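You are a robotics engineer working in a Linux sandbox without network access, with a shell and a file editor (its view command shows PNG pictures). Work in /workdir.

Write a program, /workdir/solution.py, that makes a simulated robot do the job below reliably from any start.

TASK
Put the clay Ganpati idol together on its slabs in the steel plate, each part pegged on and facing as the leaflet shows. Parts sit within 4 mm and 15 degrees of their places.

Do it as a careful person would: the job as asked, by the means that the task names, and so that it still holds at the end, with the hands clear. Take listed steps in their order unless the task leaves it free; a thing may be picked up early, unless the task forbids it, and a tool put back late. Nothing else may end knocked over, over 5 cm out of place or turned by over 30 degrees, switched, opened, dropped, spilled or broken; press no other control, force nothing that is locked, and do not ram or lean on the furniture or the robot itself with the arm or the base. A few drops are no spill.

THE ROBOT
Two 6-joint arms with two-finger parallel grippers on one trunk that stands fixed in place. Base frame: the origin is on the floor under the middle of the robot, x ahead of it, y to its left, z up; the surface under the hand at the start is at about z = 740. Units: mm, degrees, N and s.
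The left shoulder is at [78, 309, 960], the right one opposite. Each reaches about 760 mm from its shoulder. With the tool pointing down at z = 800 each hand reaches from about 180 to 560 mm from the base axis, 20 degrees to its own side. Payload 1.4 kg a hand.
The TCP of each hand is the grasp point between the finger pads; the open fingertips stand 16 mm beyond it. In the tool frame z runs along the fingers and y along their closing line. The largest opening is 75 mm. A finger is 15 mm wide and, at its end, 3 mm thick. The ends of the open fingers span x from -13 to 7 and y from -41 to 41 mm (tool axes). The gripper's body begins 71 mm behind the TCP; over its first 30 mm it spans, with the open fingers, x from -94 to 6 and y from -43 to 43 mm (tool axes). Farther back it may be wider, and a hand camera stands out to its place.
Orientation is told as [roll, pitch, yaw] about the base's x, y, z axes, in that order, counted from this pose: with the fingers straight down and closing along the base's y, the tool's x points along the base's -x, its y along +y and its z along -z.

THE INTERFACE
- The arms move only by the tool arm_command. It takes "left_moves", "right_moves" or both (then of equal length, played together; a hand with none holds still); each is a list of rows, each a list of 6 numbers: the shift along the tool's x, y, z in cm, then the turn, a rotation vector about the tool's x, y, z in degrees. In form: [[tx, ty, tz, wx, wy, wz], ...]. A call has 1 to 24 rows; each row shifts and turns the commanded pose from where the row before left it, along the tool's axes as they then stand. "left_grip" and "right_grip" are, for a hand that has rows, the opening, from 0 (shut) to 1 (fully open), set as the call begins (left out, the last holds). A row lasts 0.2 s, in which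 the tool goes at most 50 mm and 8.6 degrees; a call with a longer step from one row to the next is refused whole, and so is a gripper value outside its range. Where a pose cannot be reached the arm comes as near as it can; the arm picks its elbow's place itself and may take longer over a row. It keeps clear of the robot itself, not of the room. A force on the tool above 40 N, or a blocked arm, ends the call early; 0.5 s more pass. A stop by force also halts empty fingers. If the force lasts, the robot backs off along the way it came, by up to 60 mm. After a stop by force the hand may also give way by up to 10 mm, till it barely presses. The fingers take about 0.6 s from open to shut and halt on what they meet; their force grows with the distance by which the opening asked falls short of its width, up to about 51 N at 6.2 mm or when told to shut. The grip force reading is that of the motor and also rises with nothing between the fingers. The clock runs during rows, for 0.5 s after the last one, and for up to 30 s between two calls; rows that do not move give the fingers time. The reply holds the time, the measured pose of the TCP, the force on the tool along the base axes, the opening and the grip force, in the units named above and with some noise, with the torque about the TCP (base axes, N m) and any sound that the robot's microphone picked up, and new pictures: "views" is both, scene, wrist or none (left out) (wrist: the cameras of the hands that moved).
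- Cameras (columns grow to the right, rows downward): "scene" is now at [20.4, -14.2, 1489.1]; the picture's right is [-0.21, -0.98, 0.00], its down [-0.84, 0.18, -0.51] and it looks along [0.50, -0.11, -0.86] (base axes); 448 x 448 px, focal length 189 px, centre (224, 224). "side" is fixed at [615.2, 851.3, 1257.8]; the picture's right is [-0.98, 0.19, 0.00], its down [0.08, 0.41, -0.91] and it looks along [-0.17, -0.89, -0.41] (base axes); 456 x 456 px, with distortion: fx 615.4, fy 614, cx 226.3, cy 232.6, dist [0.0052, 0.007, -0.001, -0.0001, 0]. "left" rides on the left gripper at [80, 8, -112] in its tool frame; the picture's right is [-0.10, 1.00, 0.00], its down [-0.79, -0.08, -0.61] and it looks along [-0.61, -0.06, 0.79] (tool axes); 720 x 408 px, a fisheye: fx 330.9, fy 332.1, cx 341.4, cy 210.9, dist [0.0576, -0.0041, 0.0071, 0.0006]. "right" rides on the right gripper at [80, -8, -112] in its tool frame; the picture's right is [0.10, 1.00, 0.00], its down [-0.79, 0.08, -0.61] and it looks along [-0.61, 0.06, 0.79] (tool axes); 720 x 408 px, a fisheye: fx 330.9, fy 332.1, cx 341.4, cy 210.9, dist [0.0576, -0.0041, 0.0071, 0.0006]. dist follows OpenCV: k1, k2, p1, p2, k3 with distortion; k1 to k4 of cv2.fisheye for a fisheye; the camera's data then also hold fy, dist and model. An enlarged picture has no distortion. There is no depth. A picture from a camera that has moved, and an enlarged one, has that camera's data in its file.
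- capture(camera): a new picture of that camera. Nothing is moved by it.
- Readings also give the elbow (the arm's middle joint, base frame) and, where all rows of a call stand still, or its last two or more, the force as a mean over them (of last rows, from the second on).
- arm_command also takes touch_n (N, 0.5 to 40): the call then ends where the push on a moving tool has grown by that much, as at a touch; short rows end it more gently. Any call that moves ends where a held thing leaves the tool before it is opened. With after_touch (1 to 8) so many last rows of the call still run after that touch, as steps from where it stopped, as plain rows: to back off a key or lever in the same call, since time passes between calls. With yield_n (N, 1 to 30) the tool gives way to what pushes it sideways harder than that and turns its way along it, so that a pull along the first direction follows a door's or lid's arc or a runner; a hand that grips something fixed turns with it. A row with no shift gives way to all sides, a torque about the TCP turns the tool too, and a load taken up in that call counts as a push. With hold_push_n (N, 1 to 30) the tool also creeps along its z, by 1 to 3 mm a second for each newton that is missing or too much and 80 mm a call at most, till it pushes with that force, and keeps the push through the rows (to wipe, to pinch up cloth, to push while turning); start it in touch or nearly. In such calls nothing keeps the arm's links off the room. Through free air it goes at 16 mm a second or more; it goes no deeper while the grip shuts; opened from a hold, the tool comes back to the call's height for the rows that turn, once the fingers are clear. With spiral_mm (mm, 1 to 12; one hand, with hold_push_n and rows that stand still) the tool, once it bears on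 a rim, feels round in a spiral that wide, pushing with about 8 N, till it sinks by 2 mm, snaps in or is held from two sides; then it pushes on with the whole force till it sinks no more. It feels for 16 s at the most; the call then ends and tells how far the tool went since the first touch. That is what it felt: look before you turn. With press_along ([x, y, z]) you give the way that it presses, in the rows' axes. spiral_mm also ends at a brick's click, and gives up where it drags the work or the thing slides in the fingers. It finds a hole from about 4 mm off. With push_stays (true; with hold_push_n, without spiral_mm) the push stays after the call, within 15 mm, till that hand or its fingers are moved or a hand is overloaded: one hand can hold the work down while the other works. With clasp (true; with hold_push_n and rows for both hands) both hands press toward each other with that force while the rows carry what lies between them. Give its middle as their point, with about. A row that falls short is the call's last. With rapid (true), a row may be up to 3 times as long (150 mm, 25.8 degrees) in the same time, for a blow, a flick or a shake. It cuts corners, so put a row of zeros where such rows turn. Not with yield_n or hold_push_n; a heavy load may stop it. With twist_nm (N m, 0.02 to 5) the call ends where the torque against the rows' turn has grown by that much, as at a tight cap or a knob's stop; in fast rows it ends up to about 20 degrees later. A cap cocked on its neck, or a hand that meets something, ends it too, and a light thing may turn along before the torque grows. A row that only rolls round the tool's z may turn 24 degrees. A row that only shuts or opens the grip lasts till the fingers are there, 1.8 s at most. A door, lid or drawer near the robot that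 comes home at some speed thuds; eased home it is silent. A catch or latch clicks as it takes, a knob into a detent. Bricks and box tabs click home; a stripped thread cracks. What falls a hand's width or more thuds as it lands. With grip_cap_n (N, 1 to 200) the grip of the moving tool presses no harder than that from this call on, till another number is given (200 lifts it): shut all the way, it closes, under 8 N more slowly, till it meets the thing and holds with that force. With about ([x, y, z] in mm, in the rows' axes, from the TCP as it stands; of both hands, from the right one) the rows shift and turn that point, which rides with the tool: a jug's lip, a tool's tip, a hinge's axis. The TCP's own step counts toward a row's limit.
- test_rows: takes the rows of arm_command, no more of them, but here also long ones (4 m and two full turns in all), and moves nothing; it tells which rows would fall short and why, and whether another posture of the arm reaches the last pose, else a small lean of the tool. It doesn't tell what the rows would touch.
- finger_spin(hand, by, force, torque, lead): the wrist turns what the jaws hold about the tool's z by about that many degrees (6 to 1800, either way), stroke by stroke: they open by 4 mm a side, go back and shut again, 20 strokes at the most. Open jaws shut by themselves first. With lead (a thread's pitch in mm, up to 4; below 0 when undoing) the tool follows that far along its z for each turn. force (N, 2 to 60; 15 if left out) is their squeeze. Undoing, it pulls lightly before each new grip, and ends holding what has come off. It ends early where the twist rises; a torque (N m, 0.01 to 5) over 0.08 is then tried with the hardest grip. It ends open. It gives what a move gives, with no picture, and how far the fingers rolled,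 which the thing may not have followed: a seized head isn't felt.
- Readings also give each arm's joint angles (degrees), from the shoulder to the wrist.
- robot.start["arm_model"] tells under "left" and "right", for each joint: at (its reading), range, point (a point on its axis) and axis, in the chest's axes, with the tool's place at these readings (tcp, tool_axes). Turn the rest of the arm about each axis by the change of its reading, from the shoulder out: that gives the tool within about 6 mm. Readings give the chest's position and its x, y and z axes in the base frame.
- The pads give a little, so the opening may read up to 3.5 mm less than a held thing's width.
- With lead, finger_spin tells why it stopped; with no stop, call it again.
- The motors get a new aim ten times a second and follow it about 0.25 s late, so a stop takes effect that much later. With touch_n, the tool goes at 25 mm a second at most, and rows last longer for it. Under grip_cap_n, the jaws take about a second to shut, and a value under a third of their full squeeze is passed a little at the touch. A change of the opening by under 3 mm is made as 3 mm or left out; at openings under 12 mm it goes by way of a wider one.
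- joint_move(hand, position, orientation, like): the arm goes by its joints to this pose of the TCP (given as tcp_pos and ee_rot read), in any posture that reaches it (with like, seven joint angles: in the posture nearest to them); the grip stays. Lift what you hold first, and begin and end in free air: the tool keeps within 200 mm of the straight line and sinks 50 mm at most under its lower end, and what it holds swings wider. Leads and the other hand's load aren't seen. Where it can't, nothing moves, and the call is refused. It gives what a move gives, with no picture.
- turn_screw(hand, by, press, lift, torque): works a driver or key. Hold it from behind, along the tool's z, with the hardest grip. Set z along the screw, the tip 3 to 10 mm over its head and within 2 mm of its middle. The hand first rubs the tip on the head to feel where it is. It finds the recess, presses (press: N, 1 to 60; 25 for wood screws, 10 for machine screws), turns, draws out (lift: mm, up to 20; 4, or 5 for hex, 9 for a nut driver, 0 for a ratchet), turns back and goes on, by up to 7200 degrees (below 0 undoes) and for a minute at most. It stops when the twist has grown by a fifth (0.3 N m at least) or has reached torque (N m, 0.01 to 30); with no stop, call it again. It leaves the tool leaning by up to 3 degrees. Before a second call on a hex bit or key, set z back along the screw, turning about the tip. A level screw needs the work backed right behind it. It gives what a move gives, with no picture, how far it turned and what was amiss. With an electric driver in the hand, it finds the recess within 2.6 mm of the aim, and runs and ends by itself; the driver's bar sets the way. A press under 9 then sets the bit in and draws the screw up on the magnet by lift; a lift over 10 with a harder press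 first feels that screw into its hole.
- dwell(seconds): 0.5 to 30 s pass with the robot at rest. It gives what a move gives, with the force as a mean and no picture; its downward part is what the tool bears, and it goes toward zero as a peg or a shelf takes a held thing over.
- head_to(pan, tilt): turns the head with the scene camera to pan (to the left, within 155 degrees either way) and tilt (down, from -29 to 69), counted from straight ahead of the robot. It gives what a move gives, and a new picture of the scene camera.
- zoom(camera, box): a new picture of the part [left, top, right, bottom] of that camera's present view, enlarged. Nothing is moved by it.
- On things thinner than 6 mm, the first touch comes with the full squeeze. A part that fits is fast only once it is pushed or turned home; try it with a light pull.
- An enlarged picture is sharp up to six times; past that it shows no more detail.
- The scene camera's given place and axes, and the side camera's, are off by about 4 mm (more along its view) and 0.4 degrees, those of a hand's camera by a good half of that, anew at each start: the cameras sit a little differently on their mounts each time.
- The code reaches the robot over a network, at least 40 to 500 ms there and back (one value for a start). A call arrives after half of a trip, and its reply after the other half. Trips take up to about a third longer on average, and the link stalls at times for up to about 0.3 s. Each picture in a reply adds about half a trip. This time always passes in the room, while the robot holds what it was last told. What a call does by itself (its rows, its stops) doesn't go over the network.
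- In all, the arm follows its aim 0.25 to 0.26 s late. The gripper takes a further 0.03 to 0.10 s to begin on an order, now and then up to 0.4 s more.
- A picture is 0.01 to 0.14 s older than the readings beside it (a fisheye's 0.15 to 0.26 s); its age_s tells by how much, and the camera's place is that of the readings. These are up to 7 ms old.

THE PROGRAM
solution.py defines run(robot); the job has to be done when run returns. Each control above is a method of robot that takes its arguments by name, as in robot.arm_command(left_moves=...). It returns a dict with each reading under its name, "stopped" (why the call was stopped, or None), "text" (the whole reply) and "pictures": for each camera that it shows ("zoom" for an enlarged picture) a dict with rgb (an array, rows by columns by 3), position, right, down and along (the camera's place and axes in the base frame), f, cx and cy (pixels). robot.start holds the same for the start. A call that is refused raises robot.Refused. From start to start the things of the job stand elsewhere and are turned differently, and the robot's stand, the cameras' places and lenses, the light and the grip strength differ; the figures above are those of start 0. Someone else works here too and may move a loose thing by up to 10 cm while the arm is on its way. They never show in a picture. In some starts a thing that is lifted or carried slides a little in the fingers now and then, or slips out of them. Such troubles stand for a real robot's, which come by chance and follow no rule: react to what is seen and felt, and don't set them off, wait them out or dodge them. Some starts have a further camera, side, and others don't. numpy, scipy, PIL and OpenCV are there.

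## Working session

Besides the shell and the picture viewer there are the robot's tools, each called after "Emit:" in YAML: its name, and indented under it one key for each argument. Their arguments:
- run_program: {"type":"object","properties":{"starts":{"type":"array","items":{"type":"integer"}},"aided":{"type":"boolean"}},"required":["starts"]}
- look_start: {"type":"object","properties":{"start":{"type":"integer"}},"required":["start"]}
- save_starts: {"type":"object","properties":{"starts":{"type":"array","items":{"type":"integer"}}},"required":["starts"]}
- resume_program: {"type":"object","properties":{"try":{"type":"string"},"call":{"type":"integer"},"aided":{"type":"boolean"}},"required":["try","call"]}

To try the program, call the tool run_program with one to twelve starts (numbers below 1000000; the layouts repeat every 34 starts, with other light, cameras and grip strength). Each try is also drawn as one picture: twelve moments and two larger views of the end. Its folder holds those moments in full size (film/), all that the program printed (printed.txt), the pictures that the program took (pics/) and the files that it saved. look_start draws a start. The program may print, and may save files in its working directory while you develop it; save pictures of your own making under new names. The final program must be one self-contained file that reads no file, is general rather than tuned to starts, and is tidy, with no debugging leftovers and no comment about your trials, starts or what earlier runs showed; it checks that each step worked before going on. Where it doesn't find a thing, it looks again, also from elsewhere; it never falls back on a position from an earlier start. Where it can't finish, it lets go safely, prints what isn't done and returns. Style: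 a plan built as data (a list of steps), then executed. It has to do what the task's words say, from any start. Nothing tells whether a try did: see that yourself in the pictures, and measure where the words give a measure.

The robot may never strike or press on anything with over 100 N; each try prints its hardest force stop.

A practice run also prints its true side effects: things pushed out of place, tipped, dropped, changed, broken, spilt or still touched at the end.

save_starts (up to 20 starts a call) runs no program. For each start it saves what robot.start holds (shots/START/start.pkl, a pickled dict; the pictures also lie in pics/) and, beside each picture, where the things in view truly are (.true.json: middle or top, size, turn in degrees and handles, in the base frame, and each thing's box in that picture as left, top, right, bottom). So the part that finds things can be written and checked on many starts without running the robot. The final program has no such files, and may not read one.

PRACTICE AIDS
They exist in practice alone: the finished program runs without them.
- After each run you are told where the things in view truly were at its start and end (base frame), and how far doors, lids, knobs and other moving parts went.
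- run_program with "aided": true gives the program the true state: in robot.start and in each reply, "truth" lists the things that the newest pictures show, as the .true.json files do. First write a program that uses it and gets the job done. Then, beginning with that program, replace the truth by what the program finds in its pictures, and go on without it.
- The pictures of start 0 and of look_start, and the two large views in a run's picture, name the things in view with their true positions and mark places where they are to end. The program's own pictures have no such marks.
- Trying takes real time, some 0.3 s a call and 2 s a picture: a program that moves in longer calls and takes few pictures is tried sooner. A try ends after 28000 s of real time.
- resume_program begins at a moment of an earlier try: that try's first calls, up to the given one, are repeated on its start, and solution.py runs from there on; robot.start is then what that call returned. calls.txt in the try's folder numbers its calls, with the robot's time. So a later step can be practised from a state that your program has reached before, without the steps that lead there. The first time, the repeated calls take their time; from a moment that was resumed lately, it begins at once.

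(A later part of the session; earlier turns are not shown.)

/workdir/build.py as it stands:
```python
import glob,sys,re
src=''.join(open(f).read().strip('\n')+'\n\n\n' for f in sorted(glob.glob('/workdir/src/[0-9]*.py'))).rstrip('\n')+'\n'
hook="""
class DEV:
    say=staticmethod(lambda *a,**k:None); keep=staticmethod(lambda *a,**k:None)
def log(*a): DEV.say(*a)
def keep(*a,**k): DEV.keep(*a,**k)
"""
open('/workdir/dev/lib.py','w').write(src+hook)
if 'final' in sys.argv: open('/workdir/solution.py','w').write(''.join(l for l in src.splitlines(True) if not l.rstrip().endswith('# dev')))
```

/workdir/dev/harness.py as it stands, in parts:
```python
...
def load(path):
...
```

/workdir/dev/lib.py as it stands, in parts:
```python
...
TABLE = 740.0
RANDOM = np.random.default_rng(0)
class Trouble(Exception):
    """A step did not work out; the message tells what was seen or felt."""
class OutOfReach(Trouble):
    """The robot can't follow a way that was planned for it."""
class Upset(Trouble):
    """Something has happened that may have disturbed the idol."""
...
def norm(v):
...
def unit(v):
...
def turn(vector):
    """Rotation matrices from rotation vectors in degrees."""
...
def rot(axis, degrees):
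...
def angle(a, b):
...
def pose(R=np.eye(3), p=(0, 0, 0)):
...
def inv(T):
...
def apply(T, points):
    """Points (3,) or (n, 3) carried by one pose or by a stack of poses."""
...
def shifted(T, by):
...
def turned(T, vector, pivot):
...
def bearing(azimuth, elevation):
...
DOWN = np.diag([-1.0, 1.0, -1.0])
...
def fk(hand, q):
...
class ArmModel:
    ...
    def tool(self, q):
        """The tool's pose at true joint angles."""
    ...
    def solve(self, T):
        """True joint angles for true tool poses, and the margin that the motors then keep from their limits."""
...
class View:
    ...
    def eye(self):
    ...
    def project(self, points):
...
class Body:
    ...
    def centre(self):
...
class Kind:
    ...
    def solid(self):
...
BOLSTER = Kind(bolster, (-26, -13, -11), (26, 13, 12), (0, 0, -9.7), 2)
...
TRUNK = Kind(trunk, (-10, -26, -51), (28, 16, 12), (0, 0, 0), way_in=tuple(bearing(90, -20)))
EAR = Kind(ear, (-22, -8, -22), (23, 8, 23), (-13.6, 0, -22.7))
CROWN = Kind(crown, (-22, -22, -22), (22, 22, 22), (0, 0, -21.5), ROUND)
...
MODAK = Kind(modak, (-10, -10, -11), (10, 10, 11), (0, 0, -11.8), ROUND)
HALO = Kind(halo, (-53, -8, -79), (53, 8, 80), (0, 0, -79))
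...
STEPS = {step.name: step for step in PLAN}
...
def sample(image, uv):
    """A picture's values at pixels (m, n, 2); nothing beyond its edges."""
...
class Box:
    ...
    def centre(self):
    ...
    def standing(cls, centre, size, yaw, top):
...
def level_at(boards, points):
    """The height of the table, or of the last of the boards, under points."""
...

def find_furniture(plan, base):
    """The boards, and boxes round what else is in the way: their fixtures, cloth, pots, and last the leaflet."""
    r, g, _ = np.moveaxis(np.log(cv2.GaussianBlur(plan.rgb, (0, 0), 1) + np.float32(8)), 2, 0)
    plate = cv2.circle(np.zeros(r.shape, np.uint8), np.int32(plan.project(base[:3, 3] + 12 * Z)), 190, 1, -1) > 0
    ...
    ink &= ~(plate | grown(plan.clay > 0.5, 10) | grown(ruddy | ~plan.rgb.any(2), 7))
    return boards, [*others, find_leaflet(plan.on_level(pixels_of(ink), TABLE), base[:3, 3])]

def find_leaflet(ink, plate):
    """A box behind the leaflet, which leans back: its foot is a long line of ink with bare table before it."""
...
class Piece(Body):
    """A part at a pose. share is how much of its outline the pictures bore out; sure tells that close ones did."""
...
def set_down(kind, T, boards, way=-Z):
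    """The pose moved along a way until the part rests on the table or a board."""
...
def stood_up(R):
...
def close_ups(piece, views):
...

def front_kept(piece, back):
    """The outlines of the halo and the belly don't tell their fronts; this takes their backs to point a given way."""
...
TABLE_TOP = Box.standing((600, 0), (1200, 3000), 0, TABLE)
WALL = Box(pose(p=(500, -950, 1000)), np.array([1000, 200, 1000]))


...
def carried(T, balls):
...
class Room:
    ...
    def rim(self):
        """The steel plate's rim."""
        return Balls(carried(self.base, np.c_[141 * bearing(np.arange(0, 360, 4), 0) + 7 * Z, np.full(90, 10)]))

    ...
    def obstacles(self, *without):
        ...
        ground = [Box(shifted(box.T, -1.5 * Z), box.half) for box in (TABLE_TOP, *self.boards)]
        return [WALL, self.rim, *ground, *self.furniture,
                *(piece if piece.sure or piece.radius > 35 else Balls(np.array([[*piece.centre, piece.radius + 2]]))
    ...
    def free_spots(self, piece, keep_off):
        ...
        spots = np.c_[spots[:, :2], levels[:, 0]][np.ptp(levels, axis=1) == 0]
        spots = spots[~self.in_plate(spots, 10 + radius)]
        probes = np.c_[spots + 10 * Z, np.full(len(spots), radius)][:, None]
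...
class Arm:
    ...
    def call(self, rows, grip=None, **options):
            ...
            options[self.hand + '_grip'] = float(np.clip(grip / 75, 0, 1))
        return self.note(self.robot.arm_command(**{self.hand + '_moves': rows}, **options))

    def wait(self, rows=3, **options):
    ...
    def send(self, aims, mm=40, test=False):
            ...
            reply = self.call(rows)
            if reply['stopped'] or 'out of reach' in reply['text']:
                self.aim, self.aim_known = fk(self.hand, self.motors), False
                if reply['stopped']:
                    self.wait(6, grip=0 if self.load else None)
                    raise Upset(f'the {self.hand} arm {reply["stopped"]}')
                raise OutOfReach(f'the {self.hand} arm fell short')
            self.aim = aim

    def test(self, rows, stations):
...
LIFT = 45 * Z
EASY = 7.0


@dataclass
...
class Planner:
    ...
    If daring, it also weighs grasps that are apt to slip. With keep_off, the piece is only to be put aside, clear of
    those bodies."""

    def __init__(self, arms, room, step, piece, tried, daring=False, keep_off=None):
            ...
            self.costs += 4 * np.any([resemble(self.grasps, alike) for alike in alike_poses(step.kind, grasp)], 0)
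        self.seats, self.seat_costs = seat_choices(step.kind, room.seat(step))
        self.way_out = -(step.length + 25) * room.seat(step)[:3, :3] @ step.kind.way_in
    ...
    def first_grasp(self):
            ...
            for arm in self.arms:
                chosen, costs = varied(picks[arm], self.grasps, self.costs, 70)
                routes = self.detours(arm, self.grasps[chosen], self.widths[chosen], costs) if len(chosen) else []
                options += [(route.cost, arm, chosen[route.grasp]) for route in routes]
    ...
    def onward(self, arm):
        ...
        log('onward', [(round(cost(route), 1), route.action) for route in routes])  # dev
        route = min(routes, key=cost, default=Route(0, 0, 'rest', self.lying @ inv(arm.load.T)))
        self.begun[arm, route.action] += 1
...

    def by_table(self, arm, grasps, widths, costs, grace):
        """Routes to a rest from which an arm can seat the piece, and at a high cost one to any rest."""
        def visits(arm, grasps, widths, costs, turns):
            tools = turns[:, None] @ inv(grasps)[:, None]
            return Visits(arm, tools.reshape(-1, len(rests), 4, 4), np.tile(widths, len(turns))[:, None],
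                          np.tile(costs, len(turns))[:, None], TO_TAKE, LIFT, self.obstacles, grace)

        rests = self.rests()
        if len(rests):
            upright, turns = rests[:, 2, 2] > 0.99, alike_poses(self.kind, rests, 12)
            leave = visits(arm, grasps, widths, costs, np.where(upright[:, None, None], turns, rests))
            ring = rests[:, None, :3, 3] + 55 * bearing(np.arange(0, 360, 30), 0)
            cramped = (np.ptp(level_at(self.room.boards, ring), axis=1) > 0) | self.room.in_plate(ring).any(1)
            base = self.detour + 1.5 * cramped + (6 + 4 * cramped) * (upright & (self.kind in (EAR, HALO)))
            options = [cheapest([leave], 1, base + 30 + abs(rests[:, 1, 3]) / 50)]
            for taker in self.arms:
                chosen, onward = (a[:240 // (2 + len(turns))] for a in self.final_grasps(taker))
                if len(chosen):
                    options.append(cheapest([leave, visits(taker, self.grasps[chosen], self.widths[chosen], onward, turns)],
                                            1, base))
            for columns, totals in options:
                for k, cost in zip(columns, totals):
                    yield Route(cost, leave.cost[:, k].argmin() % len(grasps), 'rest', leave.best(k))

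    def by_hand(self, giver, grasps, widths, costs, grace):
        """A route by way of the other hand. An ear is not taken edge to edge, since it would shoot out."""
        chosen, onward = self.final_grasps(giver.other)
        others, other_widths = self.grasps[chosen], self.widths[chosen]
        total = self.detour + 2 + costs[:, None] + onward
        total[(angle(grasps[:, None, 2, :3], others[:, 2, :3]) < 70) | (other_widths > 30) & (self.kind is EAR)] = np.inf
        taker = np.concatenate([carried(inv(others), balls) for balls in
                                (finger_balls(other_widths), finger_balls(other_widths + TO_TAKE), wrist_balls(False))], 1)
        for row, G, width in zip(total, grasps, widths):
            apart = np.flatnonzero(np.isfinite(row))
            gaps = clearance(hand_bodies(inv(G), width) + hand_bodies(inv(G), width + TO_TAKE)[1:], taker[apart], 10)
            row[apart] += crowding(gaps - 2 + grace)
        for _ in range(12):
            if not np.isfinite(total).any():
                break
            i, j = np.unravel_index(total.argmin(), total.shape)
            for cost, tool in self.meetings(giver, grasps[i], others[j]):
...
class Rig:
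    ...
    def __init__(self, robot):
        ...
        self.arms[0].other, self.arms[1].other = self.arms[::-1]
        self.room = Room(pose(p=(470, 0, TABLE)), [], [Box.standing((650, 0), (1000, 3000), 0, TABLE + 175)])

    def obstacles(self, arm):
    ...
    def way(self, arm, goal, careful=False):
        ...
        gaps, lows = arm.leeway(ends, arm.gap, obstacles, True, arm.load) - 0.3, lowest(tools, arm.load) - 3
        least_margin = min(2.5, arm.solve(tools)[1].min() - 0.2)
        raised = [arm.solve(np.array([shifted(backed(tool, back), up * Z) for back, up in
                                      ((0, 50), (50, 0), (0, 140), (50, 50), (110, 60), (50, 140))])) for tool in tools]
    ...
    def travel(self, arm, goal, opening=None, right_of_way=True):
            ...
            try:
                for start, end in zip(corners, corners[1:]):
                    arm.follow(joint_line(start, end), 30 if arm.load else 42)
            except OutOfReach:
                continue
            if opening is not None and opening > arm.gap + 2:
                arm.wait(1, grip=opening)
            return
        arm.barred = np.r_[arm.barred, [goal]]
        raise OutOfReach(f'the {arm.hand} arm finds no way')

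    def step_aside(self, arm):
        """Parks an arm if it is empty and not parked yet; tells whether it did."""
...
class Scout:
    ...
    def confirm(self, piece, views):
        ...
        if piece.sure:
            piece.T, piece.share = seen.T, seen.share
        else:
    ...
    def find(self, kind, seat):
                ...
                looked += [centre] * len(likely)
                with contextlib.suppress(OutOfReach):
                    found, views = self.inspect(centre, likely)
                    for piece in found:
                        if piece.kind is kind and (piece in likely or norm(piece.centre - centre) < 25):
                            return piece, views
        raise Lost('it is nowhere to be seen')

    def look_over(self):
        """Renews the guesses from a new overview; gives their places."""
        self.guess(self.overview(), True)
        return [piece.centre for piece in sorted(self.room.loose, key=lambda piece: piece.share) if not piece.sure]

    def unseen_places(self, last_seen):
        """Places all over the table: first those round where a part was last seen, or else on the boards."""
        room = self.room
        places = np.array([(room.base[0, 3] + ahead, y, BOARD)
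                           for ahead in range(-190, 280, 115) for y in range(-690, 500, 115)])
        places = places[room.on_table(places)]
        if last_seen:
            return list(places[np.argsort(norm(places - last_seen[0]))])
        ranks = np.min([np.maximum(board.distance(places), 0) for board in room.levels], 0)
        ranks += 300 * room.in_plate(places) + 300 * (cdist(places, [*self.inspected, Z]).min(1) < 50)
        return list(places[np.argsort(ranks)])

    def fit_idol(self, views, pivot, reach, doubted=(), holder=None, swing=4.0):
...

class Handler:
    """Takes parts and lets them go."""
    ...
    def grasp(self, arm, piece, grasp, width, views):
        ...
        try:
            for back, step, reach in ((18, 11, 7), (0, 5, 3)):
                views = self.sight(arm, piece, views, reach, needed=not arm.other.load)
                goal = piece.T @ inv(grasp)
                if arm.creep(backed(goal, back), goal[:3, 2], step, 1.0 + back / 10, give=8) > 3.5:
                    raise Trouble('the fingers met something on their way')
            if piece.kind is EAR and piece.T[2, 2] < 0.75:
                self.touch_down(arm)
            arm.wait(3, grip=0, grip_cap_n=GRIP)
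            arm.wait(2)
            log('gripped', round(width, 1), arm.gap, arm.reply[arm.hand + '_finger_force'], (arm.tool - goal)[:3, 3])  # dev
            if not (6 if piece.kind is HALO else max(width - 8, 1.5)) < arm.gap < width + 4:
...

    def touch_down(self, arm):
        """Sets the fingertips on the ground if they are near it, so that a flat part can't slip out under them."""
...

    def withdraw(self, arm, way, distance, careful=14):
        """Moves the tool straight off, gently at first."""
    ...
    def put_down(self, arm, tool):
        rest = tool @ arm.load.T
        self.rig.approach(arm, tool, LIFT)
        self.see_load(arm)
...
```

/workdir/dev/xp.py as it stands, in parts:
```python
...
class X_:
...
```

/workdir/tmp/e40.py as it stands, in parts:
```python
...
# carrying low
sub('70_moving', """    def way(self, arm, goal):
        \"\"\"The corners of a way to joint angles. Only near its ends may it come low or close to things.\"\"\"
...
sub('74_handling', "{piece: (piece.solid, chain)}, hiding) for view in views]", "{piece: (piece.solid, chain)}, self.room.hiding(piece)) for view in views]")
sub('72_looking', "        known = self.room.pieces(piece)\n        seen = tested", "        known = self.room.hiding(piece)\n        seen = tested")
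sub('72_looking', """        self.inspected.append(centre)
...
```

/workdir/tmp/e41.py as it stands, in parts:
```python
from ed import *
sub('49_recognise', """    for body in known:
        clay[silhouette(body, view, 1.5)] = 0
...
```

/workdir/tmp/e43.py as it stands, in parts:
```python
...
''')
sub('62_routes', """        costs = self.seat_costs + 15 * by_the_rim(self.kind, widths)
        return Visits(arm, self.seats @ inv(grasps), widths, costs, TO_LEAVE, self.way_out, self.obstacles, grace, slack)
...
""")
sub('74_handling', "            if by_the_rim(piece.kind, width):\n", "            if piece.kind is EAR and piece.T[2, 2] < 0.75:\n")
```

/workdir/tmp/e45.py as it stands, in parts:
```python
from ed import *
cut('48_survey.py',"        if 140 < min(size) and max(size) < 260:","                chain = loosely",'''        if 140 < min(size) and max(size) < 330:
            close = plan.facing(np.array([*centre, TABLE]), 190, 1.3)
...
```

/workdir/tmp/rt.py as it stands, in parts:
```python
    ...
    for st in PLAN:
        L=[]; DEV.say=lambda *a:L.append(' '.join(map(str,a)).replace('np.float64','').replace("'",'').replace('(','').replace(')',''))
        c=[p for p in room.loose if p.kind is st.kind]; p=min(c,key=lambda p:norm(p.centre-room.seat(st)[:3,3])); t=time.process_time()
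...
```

```bash
cd /workdir/tmp && cat > e46.py <<'E'
from ed import *
# 1. a stop of any call leaves the aim unknown
sub('60_arm','''        return self.note(self.robot.arm_command(**{self.hand + '_moves': rows}, **options))
''','''        reply = self.note(self.robot.arm_command(**{self.hand + '_moves': rows}, **options))
        if reply['stopped'] or 'out of reach' in reply['text']:
            self.aim, self.aim_known = fk(self.hand, self.motors), False
        return reply
''')
sub('60_arm','''            if reply['stopped'] or 'out of reach' in reply['text']:
                self.aim, self.aim_known = fk(self.hand, self.motors), False
                if reply['stopped']:
                    self.wait(6, grip=0 if self.load else None)
                    raise Upset(f'the {self.hand} arm {reply["stopped"]}')
                raise OutOfReach(f'the {self.hand} arm fell short')
''','''            if reply['stopped']:
                self.wait(6, grip=0 if self.load else None)
                raise Upset(f'the {self.hand} arm {reply["stopped"]}')
            if 'out of reach' in reply['text']:
                raise OutOfReach(f'the {self.hand} arm fell short')
''')
sub('70_moving','''            try:
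                for start, end in zip(corners, corners[1:]):
                    arm.follow(joint_line(start, end), 30 if arm.load else 42)
            except OutOfReach:
                continue
            if opening is not None and opening > arm.gap + 2:
                arm.wait(1, grip=opening)
            return
        arm.barred = np.r_[arm.barred, [goal]]
        raise OutOfReach(f'the {arm.hand} arm finds no way')
''','''            with contextlib.suppress(OutOfReach):
                for start, end in zip(corners, corners[1:]):
                    self.go_along(arm, joint_line(start, end))
                log('arrived', round(norm((arm.tool - arm.model.tool(goal))[:3, 3]), 1))  # dev
                arm.aim_known &= norm((arm.tool - arm.model.tool(goal))[:3, 3]) < 12
                if arm.aim_known:
                    if opening is not None and opening > arm.gap + 2:
                        arm.wait(1, grip=opening)
                    return
        arm.barred = np.r_[arm.barred, [goal]]
        raise OutOfReach(f'the {arm.hand} arm finds no way')

    @staticmethod
    def go_along(arm, line):
        """Follows a line of joint angles. Stopped on it, the arm backs off and shuns that posture from then on."""
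        try:
            arm.follow(line, 30 if arm.load else 42)
        except Upset:
            stuck, passed = arm.q, norm(line - arm.q).argmin()
            arm.recover_aim()
            arm.follow(line[max(passed - 10, 0):passed + 1][::-1], 15)
            arm.barred = np.r_[arm.barred, [stuck]]
            raise
''')
sub('70_moving','''        least_margin = min(2.5, arm.solve(tools)[1].min() - 0.2)
''','''        margins = arm.solve(tools)[1]
        least_margin = min(2.5, margins.min() - 0.2)
        if margins[1] < -1 or gaps[1] < -6 - self.doubt:
            return None
''')
sub('70_moving','''        self.room = Room(pose(p=(470, 0, TABLE)), [], [Box.standing((650, 0), (1000, 3000), 0, TABLE + 175)])
''','''        self.room = Room(pose(p=(470, 0, TABLE)), [], [*wall_beside(-340), Box.standing((650, 0), (1000, 3000), 0, TABLE + 175)])
''')
# 5. the wall and its shelf
sub('52_room','''WALL = Box(pose(p=(500, -950, 1000)), np.array([1000, 200, 1000]))
''','')
sub('52_room','return [WALL, self.rim,','return [self.rim,')
sub('48_survey','''def find_furniture(plan, base):
    """The boards, and boxes round what else is in the way: their fixtures, cloth, pots, and last the leaflet."""
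''','''def wall_beside(y):
    """Boxes round the wall and its shelf, from where the middle of the right board is."""
    return [Box(pose(p=(500, y - aside - 200, bottom + 500)), np.array([1000, 200, 500]))
            for aside, bottom in ((480, TABLE - 300), (305, TABLE + 340))]


def find_furniture(plan, base):
    """The boards, and boxes round what else is in the way: wall, fixtures, cloth, pots, and last the leaflet."""
''')
sub('48_survey','''    return boards, [*others, find_leaflet(''','''    right = min((board.centre[1] for board in boards if board.centre[1] < base[1, 3]), default=base[1, 3] - 280)
    return boards, [*wall_beside(right), *others, find_leaflet(''')
# 4. the rim
sub('52_room','np.c_[141 * bearing(np.arange(0, 360, 4), 0) + 7 * Z, np.full(90, 10)]','np.c_[143 * bearing(np.arange(0, 360, 3), 0) + 9 * Z, np.full(120, 10)]')
sub('52_room','spots = spots[~self.in_plate(spots, 10 + radius)]','spots = spots[~self.in_plate(spots, 10 + max(radius, 30))]')
# 3. the bolster's roll
sub('49_recognise','''def front_kept(piece, back):''','''def rolled_right(piece, views):
    """A bolster's outline doesn't tell its roll: its hole is where the pictures show a dark spot, or else below."""
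    if piece.kind is BOLSTER:
        rolls = piece.T @ turned(np.eye(4), np.outer(np.arange(0, 360, 6), X), -Z)
        spots = apply(rolls[:, None], BOLSTER.hole + 5.5 * np.array([0 * X, X, -X, Y, -Y]))
        darkness, down = np.zeros(len(rolls)), rolls[rolls[:, 2, 2].argmax()]
        for view in close_ups(piece, views):
            grey = sample(view.rgb, view.project(spots)).mean(-1) + 1
            in_sight = rolls[:, :3, 2] @ unit(piece.centre - view.eye) > 0.4
            darkness = np.maximum(darkness, in_sight * (1 - grey[:, 0] / grey[:, 1:].min(1)))
        log('hole', round(darkness.max(), 2), round(angle(down[:3, 2], piece.T[:3, 2])))  # dev
        if darkness.max() > 0.35:
            piece.T = rolls[darkness.argmax()]
        elif angle(down[:3, 2], piece.T[:3, 2]) > 35:
            piece.T = down
    return piece


def front_kept(piece, back):''')
sub('72_looking','piece.T, piece.share = seen.T, seen.share','piece.T, piece.share = rolled_right(seen, views).T, seen.share')
# 2. low grasps
cut('74_handling','''            for back, step, reach in ((18, 11, 7), (0, 5, 3)):''','''            arm.wait(3, grip=0, grip_cap_n=GRIP)''','''            for back, step, reach in ((18, 11, 7), (0, 5, 3)):
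                views = self.sight(arm, piece, views, reach, needed=not arm.other.load)
                goal = backed(piece.T @ inv(grasp), back)
                low = not arm.other.load and tips_over(piece, goal, opening) < 5
                left = arm.creep(goal, goal[:3, 2], step, 1.0 + back / 10, give=8)
                if left > (8 if low else 3.5):
                    raise Trouble('the fingers met something on their way')
            if low and (left > 3.5 or piece.kind is EAR and piece.T[2, 2] < 0.75):
                self.touch_down(arm, piece)
''')
cut('74_handling','''    def touch_down(self, arm):''','''    def withdraw(''','''    @staticmethod
    def touch_down(arm, piece):
        """Sets the fingertips on the ground, so that a flat part can't slip out under them and its height is known."""
        height = tips_over(piece, arm.tool, arm.gap)
        left = arm.creep(shifted(arm.tool, -(max(height, 0) + 7) * Z), -Z, 2, guided=20, give=4)
        log('tips', round(height, 1), round(left, 1), round(tips_over(piece, arm.tool, arm.gap), 1))  # dev
        if left > 0.7:
            piece.T = shifted(piece.T, np.clip(tips_over(piece, arm.tool, arm.gap), -3, 5) * Z)

''')
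sub('74_handling','''class Handler:''','''def tips_over(piece, tool, gap):
    """How high the fingertips stand over a piece's lowest point."""
    tips = carried(tool, finger_balls(gap))
    return (tips[:, 2] - tips[:, 3]).min() - apply(piece.T, piece.solid.points)[:, 2].min()


class Handler:''')
sub('74_handling','''        rest = tool @ arm.load.T
''','''        rest = set_down(arm.load.kind, tool @ arm.load.T, self.room.levels)
''')
# lying round parts, and a last resort
cut('62_routes','''    def by_table(self''','''    def by_hand(''','''    def by_table(self, arm, grasps, widths, costs, grace):
        """Routes to a rest from which an arm can seat the piece or else stand it up, and at a high cost to any rest.

        A part with a broad foot may be left leaning, since it rights itself."""
        def visits(arm, grasps, widths, costs, turns):
            tools = turns[:, None] @ inv(grasps)[:, None]
            return Visits(arm, tools.reshape(-1, len(rests), 4, 4), np.tile(widths, len(turns))[:, None],
                          np.tile(costs, len(turns))[:, None], TO_TAKE, LIFT, self.obstacles, grace)

        rests, count, lean = self.rests(), len(grasps), 24 * (self.kind in (MODAK, CROWN) and self.lying[2, 2] < 0.9)
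        if not len(rests):
            return
        if lean:
            leaning = turned(grasps, lean * np.sign(grasps[:, 0, 2:3]) * Y, apply(grasps, self.kind.hole))
            grasps, widths, costs = np.r_[grasps, leaning], np.tile(widths, 2), np.r_[costs, costs + 3]
        upright, turns = rests[:, 2, 2] > 0.99, alike_poses(self.kind, rests, 12)
        leave = visits(arm, grasps, widths, costs, np.where(upright[:, None, None], turns, rests))
        ring = rests[:, None, :3, 3] + 55 * bearing(np.arange(0, 360, 30), 0)
        cramped = (np.ptp(level_at(self.room.boards, ring), axis=1) > 0) | self.room.in_plate(ring).any(1)
        base = self.detour + 1.5 * cramped + (6 + 4 * cramped) * (upright & (self.kind in (EAR, HALO)))
        options = [cheapest([leave], 1, base + 30 + abs(rests[:, 1, 3]) / 50 - 8 * upright * (self.lying[2, 2] < 0.75))]
        for taker in self.arms:
            for (chosen, onward), where in ((self.final_grasps(taker), True), (self.raising_grasps(lean), ~upright)):
                chosen, onward = chosen[:240 // (2 + len(turns))], onward[:240 // (2 + len(turns))]
                if len(chosen) and np.any(where):
                    take = visits(taker, self.grasps[chosen], self.widths[chosen], onward, turns)
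                    options.append(cheapest([leave, take], 1, np.where(where, base, np.inf)))
        for columns, totals in options:
            for k, cost in zip(columns, totals):
                yield Route(cost, leave.cost[:, k].argmin() % count, 'rest', leave.best(k))

    def raising_grasps(self, lean):
        """Grasps in which a lying piece can be stood up, and the costs of going on from those."""
        slants = angle(self.grasps[:, :3, 2], -Z) - lean
        costs = self.costs + self.detour + 10 + 10 * abs(self.grasps[:, 1, 2]) + abs(slants - 38) / 6
        chosen = np.flatnonzero((slants < 48) & (self.kind is not TRUNK))
        chosen = chosen[np.argsort(costs[chosen])]
        return chosen, costs[chosen]

    def anywhere(self, arm):
        """A route to a free spot, on which the piece is left whichever way up suits the hand."""
        spots = self.room.free_spots(self.piece, [])
        axes = turn(RANDOM.normal(0, (20, 20, 60), (30, 3))) @ DOWN @ arm.load.T[:3, :3]
        rests = [set_down(self.kind, pose(R, spot - R @ self.kind.solid.centre), self.room.boards) for spot in spots for R in axes]
        tools = shifted(np.reshape(rests, (-1, 4, 4)) @ inv(arm.load.T), np.outer([0, 4, 8], Z)[:, None])
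        leave = Visits(arm, tools, arm.gap + 1.5, np.array([[0], [4], [8]]), TO_LEAVE, LIFT, self.obstacles, 1.5)
        for k, cost in zip(*cheapest([leave])):
            return Route(cost, 0, 'rest', leave.best(k))
        raise Trouble('there is no place to leave it')

''')
sub('62_routes',"route = min(routes, key=cost, default=Route(0, 0, 'rest', self.lying @ inv(arm.load.T)))","route = min(routes, key=cost) if routes else self.anywhere(arm)")
E
python e46.py && cd .. && python build.py && sed -n 85,92p src/10_geometry.py && grep -n "WALL" src/*.py dev/*.py tmp/rt2.py | grep -v lib.py; python tmp/p1.py 025_start57:1990:modak 025_start57:2180:modak 025_start59:1800:modak 025_start59:1850:modak 025_start63:2200:modak 025_start63:2280:modak
```

```text
def apply(T, points):
    """Points (3,) or (n, 3) carried by one pose or by a stack of poses."""
    points = np.asarray(points, float)
    if points.ndim == 1:
        return T[..., :3, :3] @ points + T[..., :3, 3]
    return points @ np.swapaxes(T[..., :3, :3], -1, -2) + T[..., None, :3, 3]


dev/lib_oldnet.py:1317:WALL = Box(pose(p=(500, -950, 1000)), np.array([1000, 200, 1000]))
dev/lib_oldnet.py:1435:        return [WALL, self.rim, *ground, *self.furniture,
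025_start57:1990:modak [349.  59. 750.] 7s left pad [ 4.5 -1.6 -1.8] z [ 0.2  0.2 -1. ] y [ 0.9 -0.4  0.1] w19 | direct [5.9, left, 6.4, right]
025_start57:2180:modak [286. -10. 748.] 20s right pad [  6.2  -5.7 -11. ] z [-0.   0.1 -1. ] y [-0.4 -0.9 -0.1] w18 | detours left 39 [37.8, rest] detours right 28 [37.9, rest, 23.9, pass]Traceback (most recent call last):
  File "/workdir/tmp/p1.py", line 9, in <module>
    p=max([p for p in room.loose if p.kind is st.kind],key=lambda p:p.share); p.sure=True
ValueError: max() iterable argument is empty
```

```bash
cd /workdir && sed -i 's/spots = apply(rolls\[:, None\], BOLSTER.hole/spots = apply(rolls, BOLSTER.hole/' src/49_recognise.py && python build.py && cat > tmp/md2.py <<'E'
import sys,time,os; sys.path.insert(0,'/workdir/dev')
from off import *
job,st=job_at('025_start57',2180); room=job.room; A=job.rig.arms; st=STEPS['modak']
p=[p for p in room.loose if p.kind is st.kind][0]; print(angle(p.T[:3,2],Z))
P=Planner(A,room,st,p,[]); sl=angle(P.grasps[:,:3,2],-Z); print(len(P.grasps),np.histogram(sl,range(0,181,15))[0])
ch,c=P.raising_grasps(24); print(len(ch),sl[ch][:17],c[:17],P.grasps[ch][:17,1,2])
for arm in A:
  for yaw in range(0,360,45):
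    T=turned(P.lying,yaw*Z,p.centre); V=Visits(arm,alike_poses(MODAK,T)[:,None]@inv(P.grasps),P.widths,0,TO_TAKE,LIFT,P.obstacles)
    k,t=cheapest([V],400,sl); print(arm.hand,yaw,'least slants',sl[k][:4],(t-sl[k])[:4],P.costs[k][:4])
rests=P.rests(); up=rests[rests[:,2,2]>.99]; print(up[:,:3,3].round())
for arm in A:
  for s in (40,45,50,55,60):
    ks=np.flatnonzero((abs(sl-s)<3)&(abs(P.grasps[:,1,2])<.2))[:30]; tools=(alike_poses(MODAK,up,12)[:,None]@inv(P.grasps[ks])[:,None]).reshape(-1,len(up),4,4)
    V=Visits(arm,tools,19,0,TO_TAKE,LIFT,P.obstacles); print(arm.hand,s,len(ks),cheapest([V],3)[1], np.sign(P.grasps[ks,0,2]).sum())
E
python tmp/md2.py
```

```text
118.07731873091397
2434 [ 50 100 150 160 210 380 380 232 402 219 101  50]
620 [65.3 65.3 65.3 65.3 66.7 66.7 66.7 66.7 54.7 54.7 54.7 54.7 53.3 53.3 53.3 53.3 61.9] [12.7 12.7 12.9 12.9 12.9 12.9 13.2 13.2 13.4 13.4 13.6 13.6 13.6 13.6 13.8 13.8 13.9] [ 0. -0.  0. -0.  0.  0.  0.  0.  0.  0.  0.  0.  0. -0.  0. -0.  0.]
left 0 least slants [70.8 70.8 71.4 70.8] [2.1 2.5 2.4 3. ] [5.4 4.2 7.2 2.3]
left 45 least slants [70.1 70.1 70.1 70.8] [1.3 1.5 1.9 1.5] [5.6 5.2 3.3 5.4]
left 90 least slants [65.3 65.3 66.7 66.7] [2.1 2.8 1.5 1.8] [3.9 3.5 3.9 3.5]
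left 135 least slants [84.1 84.1 84.1 89.2] [1.3 1.6 2.2 0.7] [4.7 4.3 2.5 6.8]
left 180 least slants [90.8 94.  94.  94. ] [1.1 2.7 2.9 3.5] [6.8 5.4 4.3 2.4]
left 225 least slants [89.3 90.7 90.8 94.1] [2.8 2.1 2.9 1.2] [3.5 3.5 6.8 5.2]
left 270 least slants [ 99.   99.  101.5 100.6] [2.3 2.8 1.3 2.6] [6.8 4.9 4.3 6.8]
left 315 least slants [87.2 87.2 90.8 90.8] [2.5 3.1 3.3 3.9] [4.7 4.3 7.2 6.8]
right 0 least slants [100.6 101.5 104.6 105.5] [2.5 4.2 1.8 1.4] [6.8 4.3 4.3 4.4]
right 45 least slants [95.9 95.9 95.9 94. ] [2.8 3.1 3.1 5.9] [4.7 4.3 4.3 2.4]
right 90 least slants [86.  85.9 85.9 85.9] [2.1 3.5 3.9 4.6] [4.3 3.3 5.2 5.6]
right 135 least slants [97.9 99.  99.  99. ] [1.3 0.7 1.  1. ] [5.6 6.8 4.9 6.8]
right 180 least slants [71.4 71.4 78.5 78.5] [1.6 2.5 1.6 2.2] [7.2 4.9 4.7 4.3]
right 225 least slants [65.3 65.3 66.7 66.7] [2.1 2.8 1.5 1.8] [3.9 3.5 3.9 3.5]
right 270 least slants [69.8 73.9 74.5 73.9] [4.3 2.5 2.  3.1] [6.8 5.6 5.4 5.2]
right 315 least slants [89.2 89.2 89.2 92.8] [1.5 2.9 3.2 1.3] [7.2 4.9 6.8 4.7]
[[ 289.   24.  751.]
 [ 337.   60.  751.]
 [ 529.   72.  751.]
 [ 325.  120.  763.]
 [ 385.  120.  763.]
 [ 445.  120.  763.]
 [ 289. -228.  751.]
 [ 505.  132.  763.]
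 [ 325.  180.  763.]
 [ 385.  180.  763.]
 [ 445.  180.  763.]
 [ 325. -288.  763.]
 [ 385. -288.  763.]
 [ 481. -288.  763.]]
left 40 30 [0.9 0.9 0.9] 0.0
left 45 20 [0.9 0.9 0.9] 0.0
left 50 10 [2.  2.1 2.1] 0.0
left 55 20 [1.2 1.3 1.3] 0.0
left 60 20 [] 0.0
right 40 30 [0.9 0.9 0.9] 0.0
right 45 20 [0.9 0.9 0.9] 0.0
right 50 10 [2. 2. 2.] 0.0
right 55 20 [1.1 1.1 1.2] 0.0
right 60 20 [] 0.0
```

```bash
cd /workdir/tmp && cat > e47.py <<'E'
from ed import *
sub('62_routes','''            for (chosen, onward), where in ((self.final_grasps(taker), True), (self.raising_grasps(lean), ~upright)):
                chosen, onward = chosen[:240 // (2 + len(turns))], onward[:240 // (2 + len(turns))]
''','''            final = [column[:240 // (2 + len(turns))] for column in self.final_grasps(taker)]
            for (chosen, onward), where in ((final, True), (self.raising_grasps(lean), ~upright)):
''')
sub('62_routes','''abs(slants - 38) / 6
        chosen = np.flatnonzero((slants < 48) & (self.kind is not TRUNK))
        chosen = chosen[np.argsort(costs[chosen])]''','''abs(slants - 48) / 4
        chosen = np.flatnonzero((slants < 54) & (self.kind not in (TRUNK, EAR)))
        chosen = chosen[np.argsort(costs[chosen])[:40]]''')
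E
python e47.py && cd .. && python build.py && cat > tmp/md3.py <<'E'
"""md3.py run:call:step [tilt] : plays the planner through offline"""
import sys,time,os; sys.path.insert(0,'/workdir/dev')
from off import *
L=[]; lib.DEV.say=lambda *a:L.append(' '.join(map(str,a)).replace('np.float64','').replace("'",'').replace('(','').replace(')',''))
run,n,k=sys.argv[1].split(':')
for yaw in map(int,sys.argv[2].split(',')):
    job,st=job_at(run,int(n)); room=job.room; A=job.rig.arms; st=STEPS[k]
    p=max([p for p in room.loose if p.kind is st.kind],key=lambda p:p.share); p.sure=True
    if len(sys.argv)>3: p.T=pose(rot(X,float(sys.argv[3])),p.T[:3,3])
    p.T=set_down(p.kind,turned(p.T,yaw*Z,p.centre),room.levels); out=[]; t=time.process_time(); tried=[]
    for stage in range(4):
        P=Planner(A,room,st,p,tried); f=P.first_grasp()
        if not f: out.append('NONE'); break
        arm,G,w=f; tried.append(G); arm.load=Piece(p.kind,G); arm.load.sure=True; arm.gap=w-1.5; room.loose.remove(p)
        r=P.onward(arm); out.append('%s slant %d tilt %d -> %s %.0f'%(arm.hand,angle(G[:3,2],-Z),angle((P.lying@inv(G))[:3,2],-Z),r.action,r.cost)); arm.load=None
        if r.action!='rest': break
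        T=r.tool@G; tl=angle(T[:3,2],Z); out[-1]+=' (%d)'%tl
        p=Piece(p.kind,set_down(p.kind,pose(stood_up(T[:3,:3]),T[:3,3]) if 1<tl<30 else T,room.levels)); p.sure=True; room.loose.append(p)
    print(yaw,'%.0fs'%(time.process_time()-t),' | '.join(out),flush=True)
E
python tmp/md3.py 025_start57:2180:modak 0,120,240 & python tmp/md3.py 025_start59:1850:modak 0,120,240; wait
```

```text
0 46s left slant 117 tilt 3 -> rest 18 (117) | left slant 118 tilt 2 -> pass 16
0 53s left slant 117 tilt 3 -> rest 18 (118) | left slant 122 tilt 4 -> pass 14
120 84s left slant 117 tilt 3 -> rest 18 (117) | left slant 117 tilt 3 -> rest 22 (117) | left slant 129 tilt 13 -> rest 26 (117) | left slant 129 tilt 14 -> pass 22
120 95s left slant 105 tilt 12 -> rest 18 (118) | left slant 117 tilt 0 -> rest 22 (118) | left slant 128 tilt 15 -> rest 27 (118) | left slant 117 tilt 0 -> rest 30 (118)
240 82s left slant 117 tilt 3 -> rest 18 (117) | left slant 117 tilt 3 -> rest 22 (117) | left slant 140 tilt 28 -> rest 26 (117) | left slant 118 tilt 2 -> pass 19
240 76s left slant 117 tilt 3 -> rest 18 (118) | left slant 117 tilt 0 -> rest 22 (118) | left slant 78 tilt 40 -> rest 15 (24) | left slant 35 tilt 36 -> seat 1
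```

```bash
cd /workdir/tmp && cat > e48.py <<'E'
from ed import *
sub('62_routes','''        self.seats, self.seat_costs = seat_choices''','''        self.lean = 24 * (self.kind in (MODAK, CROWN) and self.lying[2, 2] < 0.9)
        slants = angle(self.grasps[:, :3, 2], -Z) - self.lean
        self.raising = np.where((slants < 54) & (self.kind not in (TRUNK, EAR)) & (self.lying[2, 2] < 0.75),
                                10 * abs(self.grasps[:, 1, 2]) + abs(slants - 48) / 4, np.inf)
        self.seats, self.seat_costs = seat_choices''')
sub('62_routes','''    those bodies."""''','''    those bodies. A part with a broad foot may be left leaning, since it rights itself. raising tells how well each
    grasp serves to stand a lying piece up."""''')
sub('62_routes','''                chosen, costs = varied(picks[arm], self.grasps, self.costs, 70)
''','''                chosen, costs = np.concatenate([varied(picks[arm], self.grasps, self.costs + extra, count) for extra, count
                                                in ((0, 70), (np.where(self.raising < np.inf, 0, np.inf), 12))], 1)
                chosen = chosen.astype(int)
''')
cut('62_routes','''        """Routes to a rest from which an arm can seat the piece or else''','''        def visits(''','''        """Routes to a rest from which an arm can seat the piece or else stand it up; at a high cost to any rest."""
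''')
sub('62_routes','''        rests, count, lean = self.rests(), len(grasps), 24 * (self.kind in (MODAK, CROWN) and self.lying[2, 2] < 0.9)
''','''        rests, count = self.rests(), len(grasps)
''')
sub('62_routes','''        if lean:
            leaning = turned(grasps, lean *''','''        if self.lean:
            leaning = turned(grasps, self.lean *''')
sub('62_routes','''        for taker in self.arms:
            final =''','''        raising = np.argsort(self.costs + self.raising)[:min(40, np.isfinite(self.raising).sum())]
        raising = raising, (self.costs + self.raising)[raising] + self.detour + 10
        for taker in self.arms:
            final =''')
sub('62_routes','(self.raising_grasps(lean), ~upright)','(raising, ~upright)')
cut('62_routes','''    def raising_grasps(''','''    def anywhere(''','')
E
python e48.py && cd .. && python build.py; python tmp/md3.py 025_start57:2180:modak 0,120,240 & python tmp/md3.py 025_start59:1850:modak 0,120,240; wait
```

```text
0 42s left slant 117 tilt 3 -> rest 18 (117) | left slant 118 tilt 2 -> pass 16
0 50s left slant 117 tilt 3 -> rest 18 (118) | left slant 122 tilt 4 -> pass 14
120 72s left slant 117 tilt 3 -> rest 18 (117) | left slant 117 tilt 3 -> rest 22 (117) | left slant 129 tilt 13 -> rest 26 (117) | left slant 129 tilt 14 -> pass 22
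120 80s left slant 105 tilt 12 -> rest 18 (118) | left slant 117 tilt 0 -> rest 22 (118) | left slant 128 tilt 15 -> rest 27 (118) | left slant 117 tilt 0 -> rest 30 (118)
240 74s left slant 117 tilt 3 -> rest 18 (117) | left slant 117 tilt 3 -> rest 22 (117) | left slant 140 tilt 28 -> rest 26 (117) | left slant 118 tilt 2 -> pass 19
240 68s left slant 117 tilt 3 -> rest 18 (118) | left slant 117 tilt 0 -> rest 22 (118) | left slant 78 tilt 40 -> rest 15 (24) | left slant 35 tilt 36 -> seat 1
```

```bash
cd /workdir && cat > tmp/md4.py <<'E'
import sys,time,os; sys.path.insert(0,'/workdir/dev')
from off import *
job,st=job_at('025_start57',2180); room=job.room; A=job.rig.arms; st=STEPS['modak']
p=[p for p in room.loose if p.kind is st.kind][0]; p.sure=True; p.T=set_down(p.kind,turned(p.T,120*Z,p.centre),room.levels)
P=Planner(A,room,st,p,[]); arm,G,w=P.first_grasp(); arm.load=Piece(p.kind,G); arm.load.sure=True; arm.gap=w-1.5; room.loose.remove(p)
r=P.onward(arm); arm.load=None; T=r.tool@G; p=Piece(p.kind,set_down(p.kind,T,room.levels)); room.loose.append(p); print(T[:3,2],T[:3,3])
sl=angle(P.grasps[:,:3,2],-Z)
for a in A:
    k,t=cheapest([Visits(a,alike_poses(MODAK,p.T)[:,None]@inv(P.grasps),P.widths,0,TO_TAKE,LIFT,P.obstacles)],6,np.where(P.raising<np.inf,0,np.inf)); print('old grasps',a.hand,sl[k],t)
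P=Planner(A,room,st,p,[]); sl=angle(P.grasps[:,:3,2],-Z)
for a in A:
    k,t=varied(P.picks(a,P.grasps,P.widths,P.obstacles),P.grasps,P.costs+np.where(P.raising<np.inf,0,np.inf),12); print(a.hand,sl[k],t)
    if len(k): print([(round(r.cost),r.action,round(angle((r.tool@P.grasps[k][r.grasp])[:3,2],Z))) for r in P.by_table(a,P.grasps[k],P.widths[k],t,0)])
E
python tmp/md4.py
```

```text
direct []
detours left 26 [(np.float64(37.8), 'rest'), (np.float64(22.4), 'rest'), (np.float64(22.4), 'rest')]
detours right 39 [(np.float64(37.9), 'rest'), (np.float64(24.0), 'rest'), (np.float64(24.0), 'rest')]
onward [(np.float64(34.4), 'rest'), (np.float64(18.4), 'rest'), (np.float64(18.4), 'rest')]
[-0.4  0.8 -0.5] [445.4 180.1 759.7]
old grasps left [73.9 77.3 70.1 73.9 74.5 70.1] [0.7 0.8 0.8 0.9 0.9 1. ]
old grasps right [] []
left [77.3 66.7 74.5 70.8 71.4 77.1 74.  77.8 69.8] [3.1 3.4 3.9 4.1 7.2 7.5 7.7 7.9 9.4]
[(40, 'rest', 118), (24, 'rest', 118), (24, 'rest', 118)]
right [] []
```

```bash
cd /workdir/tmp && cat > e49.py <<'E'
from ed import *
cut('62_routes','''        self.lean = 24''','''        self.seats, self.seat_costs = seat_choices''','''        self.lean = 30 * (self.kind in (MODAK, CROWN) and self.lying[2, 2] < 0.9)
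        spare = np.where(self.grasps[:, 0, 2] < 0, *TILTS) + self.lean - angle(self.grasps[:, :3, 2], -Z)
        self.raising = np.where((spare > 0) & (self.kind not in (TRUNK, EAR)) & (self.lying[2, 2] < 0.75),
                                10 * abs(self.grasps[:, 1, 2]) + abs(spare - 4) / 4, np.inf)
''')
sub('62_routes','''EASY = 7.0
''','''EASY = 7.0
TILTS = 53, 39  # how far a hand at the table can lean toward its camera, and away from it
''')
E
python e49.py && cd .. && python build.py; python tmp/md3.py 025_start57:2180:modak 0,120,240 & python tmp/md3.py 025_start59:1850:modak 0,120,240; wait
```

```text
0 47s left slant 117 tilt 3 -> rest 18 (118) | left slant 122 tilt 4 -> pass 14
0 72s right slant 117 tilt 3 -> rest 18 (117) | left slant 117 tilt 3 -> rest 22 (117) | left slant 109 tilt 20 -> rest 25 (117) | left slant 119 tilt 13 -> pass 18
120 18s left slant 108 tilt 9 -> pass 15
120 71s left slant 105 tilt 12 -> rest 18 (118) | left slant 110 tilt 8 -> rest 22 (118) | left slant 66 tilt 51 -> rest 15 (29) | left slant 35 tilt 36 -> seat 1
240 52s left slant 117 tilt 3 -> rest 18 (117) | right slant 129 tilt 12 -> rest 22 (117) | left slant 115 tilt 10 -> pass 17
240 50s left slant 117 tilt 3 -> rest 18 (118) | left slant 78 tilt 40 -> rest 13 (30) | left slant 33 tilt 3 -> seat 1
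```

```bash
cd /workdir && cat >> tmp/md4.py <<'E'
arm=A[0]; k,t=varied(P.picks(arm,P.grasps,P.widths,P.obstacles),P.grasps,P.costs+np.where(P.raising<np.inf,0,np.inf),12)
rests=P.rests(); up=rests[rests[:,2,2]>.99]
for j in k:
    G=P.grasps[j]; Gl=turned(G,30*np.sign(G[0,2])*Y,apply(G,MODAK.hole)); tools=alike_poses(MODAK,up,12)@inv(Gl)
    V=Visits(arm,tools,P.widths[j],0,TO_TAKE,LIFT,P.obstacles); n0=np.isfinite(V.cost).sum()
    print('slant %.0f'%sl[j],'u',G[:3,2].round(2),'after %.0f'%angle(Gl[:3,2],-Z),'tcp',inv(Gl)[:3,3],'n',n0,cheapest([V],2)[1])
E
python tmp/md4.py | tail -14
```

```text
old grasps right [66.7 65.3 61.9 66.7 65.3 62.9] [1.1 1.1 1.3 1.3 1.4 1.4]
left [66.7 65.3 82.4 61.9 65.1 67.8 60.5 65.7 68.3] [ 3.5  3.6  4.1  4.4  7.4  9.1 10.2 12.7 13.2]
[(41, 'rest', 118), (25, 'rest', 118), (25, 'rest', 118)]
right [66.7 65.3 61.9 65.1 67.8 62.  60.5 65.7 68.3] [ 3.4  3.4  4.3  7.2  8.7  9.4 10.  11.  13. ]
[(43, 'rest', 118), (27, 'rest', 118), (27, 'rest', 118)]
slant 67 u [ 0.9  0.  -0.4] after 37 tcp [-0.6  3.2  3.7] n 36 []
slant 65 u [ 0.9 -0.  -0.4] after 35 tcp [ 0.6 -2.9  3.9] n 39 []
slant 82 u [-1.  -0.3 -0.1] after 54 tcp [ 2.  -4.   2.6] n 0 []
slant 62 u [ 0.9 -0.  -0.5] after 32 tcp [-1.8  1.3 -2.2] n 0 []
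slant 65 u [ 0.9 -0.  -0.4] after 35 tcp [ 6.2 -6.4  0.2] n 0 []
slant 68 u [ 0.7 -0.6 -0.4] after 46 tcp [7.7 0.7 2.7] n 0 []
slant 60 u [ 0.7 -0.6 -0.5] after 41 tcp [7.8 1.9 1.7] n 0 []
slant 66 u [ 0.7  0.6 -0.4] after 45 tcp [ 6.8 -9.1  4.8] n 0 []
slant 68 u [ 0.9  0.3 -0.4] after 40 tcp [10.6 -4.   1.9] n 0 []
```

```bash
cd /workdir/tmp && cat > e50.py <<'E'
from ed import *
cut('62_routes','''        spare = np.where(self.grasps''','''        self.seats, self.seat_costs = seat_choices''','')
sub('62_routes','''        self.lean = 30 * (self.kind in (MODAK, CROWN) and self.lying[2, 2] < 0.9)
''','')
sub('62_routes','''TILTS = 53, 39  # how far a hand at the table can lean toward its camera, and away from it
''','')
sub('62_routes','''    those bodies. A part with a broad foot may be left leaning, since it rights itself. raising tells how well each
    grasp serves to stand a lying piece up."""''','''    those bodies."""''')
cut('62_routes','''                chosen, costs = np.concatenate([varied''','''                routes = self.detours(arm, self.grasps[chosen]''','''                chosen, costs = varied(picks[arm], self.grasps, self.costs, 70)
''')
sub('62_routes','''        """Routes to a rest from which an arm can seat the piece or else stand it up; at a high cost to any rest."""
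''','''        """Routes to a rest from which an arm can seat the piece, and at a high cost one to any rest.

        A part with a broad foot may be left leaning, since it rights itself."""
''')
sub('62_routes','''        if self.lean:
            leaning = turned(grasps, self.lean *''','''        if self.kind in (MODAK, CROWN) and self.lying[2, 2] < 0.9:
            leaning = turned(grasps, 25 *''')
cut('62_routes','''        raising = np.argsort(''','''        for columns, totals in options:''','''        for taker in self.arms:
            chosen, onward = (column[:240 // (2 + len(turns))] for column in self.final_grasps(taker))
            if len(chosen):
                take = visits(taker, self.grasps[chosen], self.widths[chosen], onward, turns)
                options.append(cheapest([leave, take], 1, base))
''')
sub('62_routes','''        chosen, onward = self.final_grasps(giver.other)
        others, other_widths = self.grasps[chosen], self.widths[chosen]
''','''        turns = alike_poses(self.kind, np.eye(4), 12)
        chosen, onward = (np.repeat(column[:480 // len(turns)], len(turns)) for column in self.final_grasps(giver.other))
        others, other_widths = self.grasps[chosen] @ np.resize(turns, (len(chosen), 4, 4)), self.widths[chosen]
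''')
E
python e50.py && cd .. && python build.py; python tmp/md3.py 025_start57:2180:modak 0,120,240 & python tmp/md3.py 025_start59:1850:modak 0,120,240; wait
```

```text
0 24s right slant 136 tilt 20 -> pass 13
0 22s left slant 117 tilt 3 -> pass 13
120 23s left slant 123 tilt 8 -> pass 10
120 18s left slant 118 tilt 2 -> pass 14
240 20s left slant 124 tilt 10 -> pass 11
240 23s right slant 130 tilt 12 -> pass 12
```

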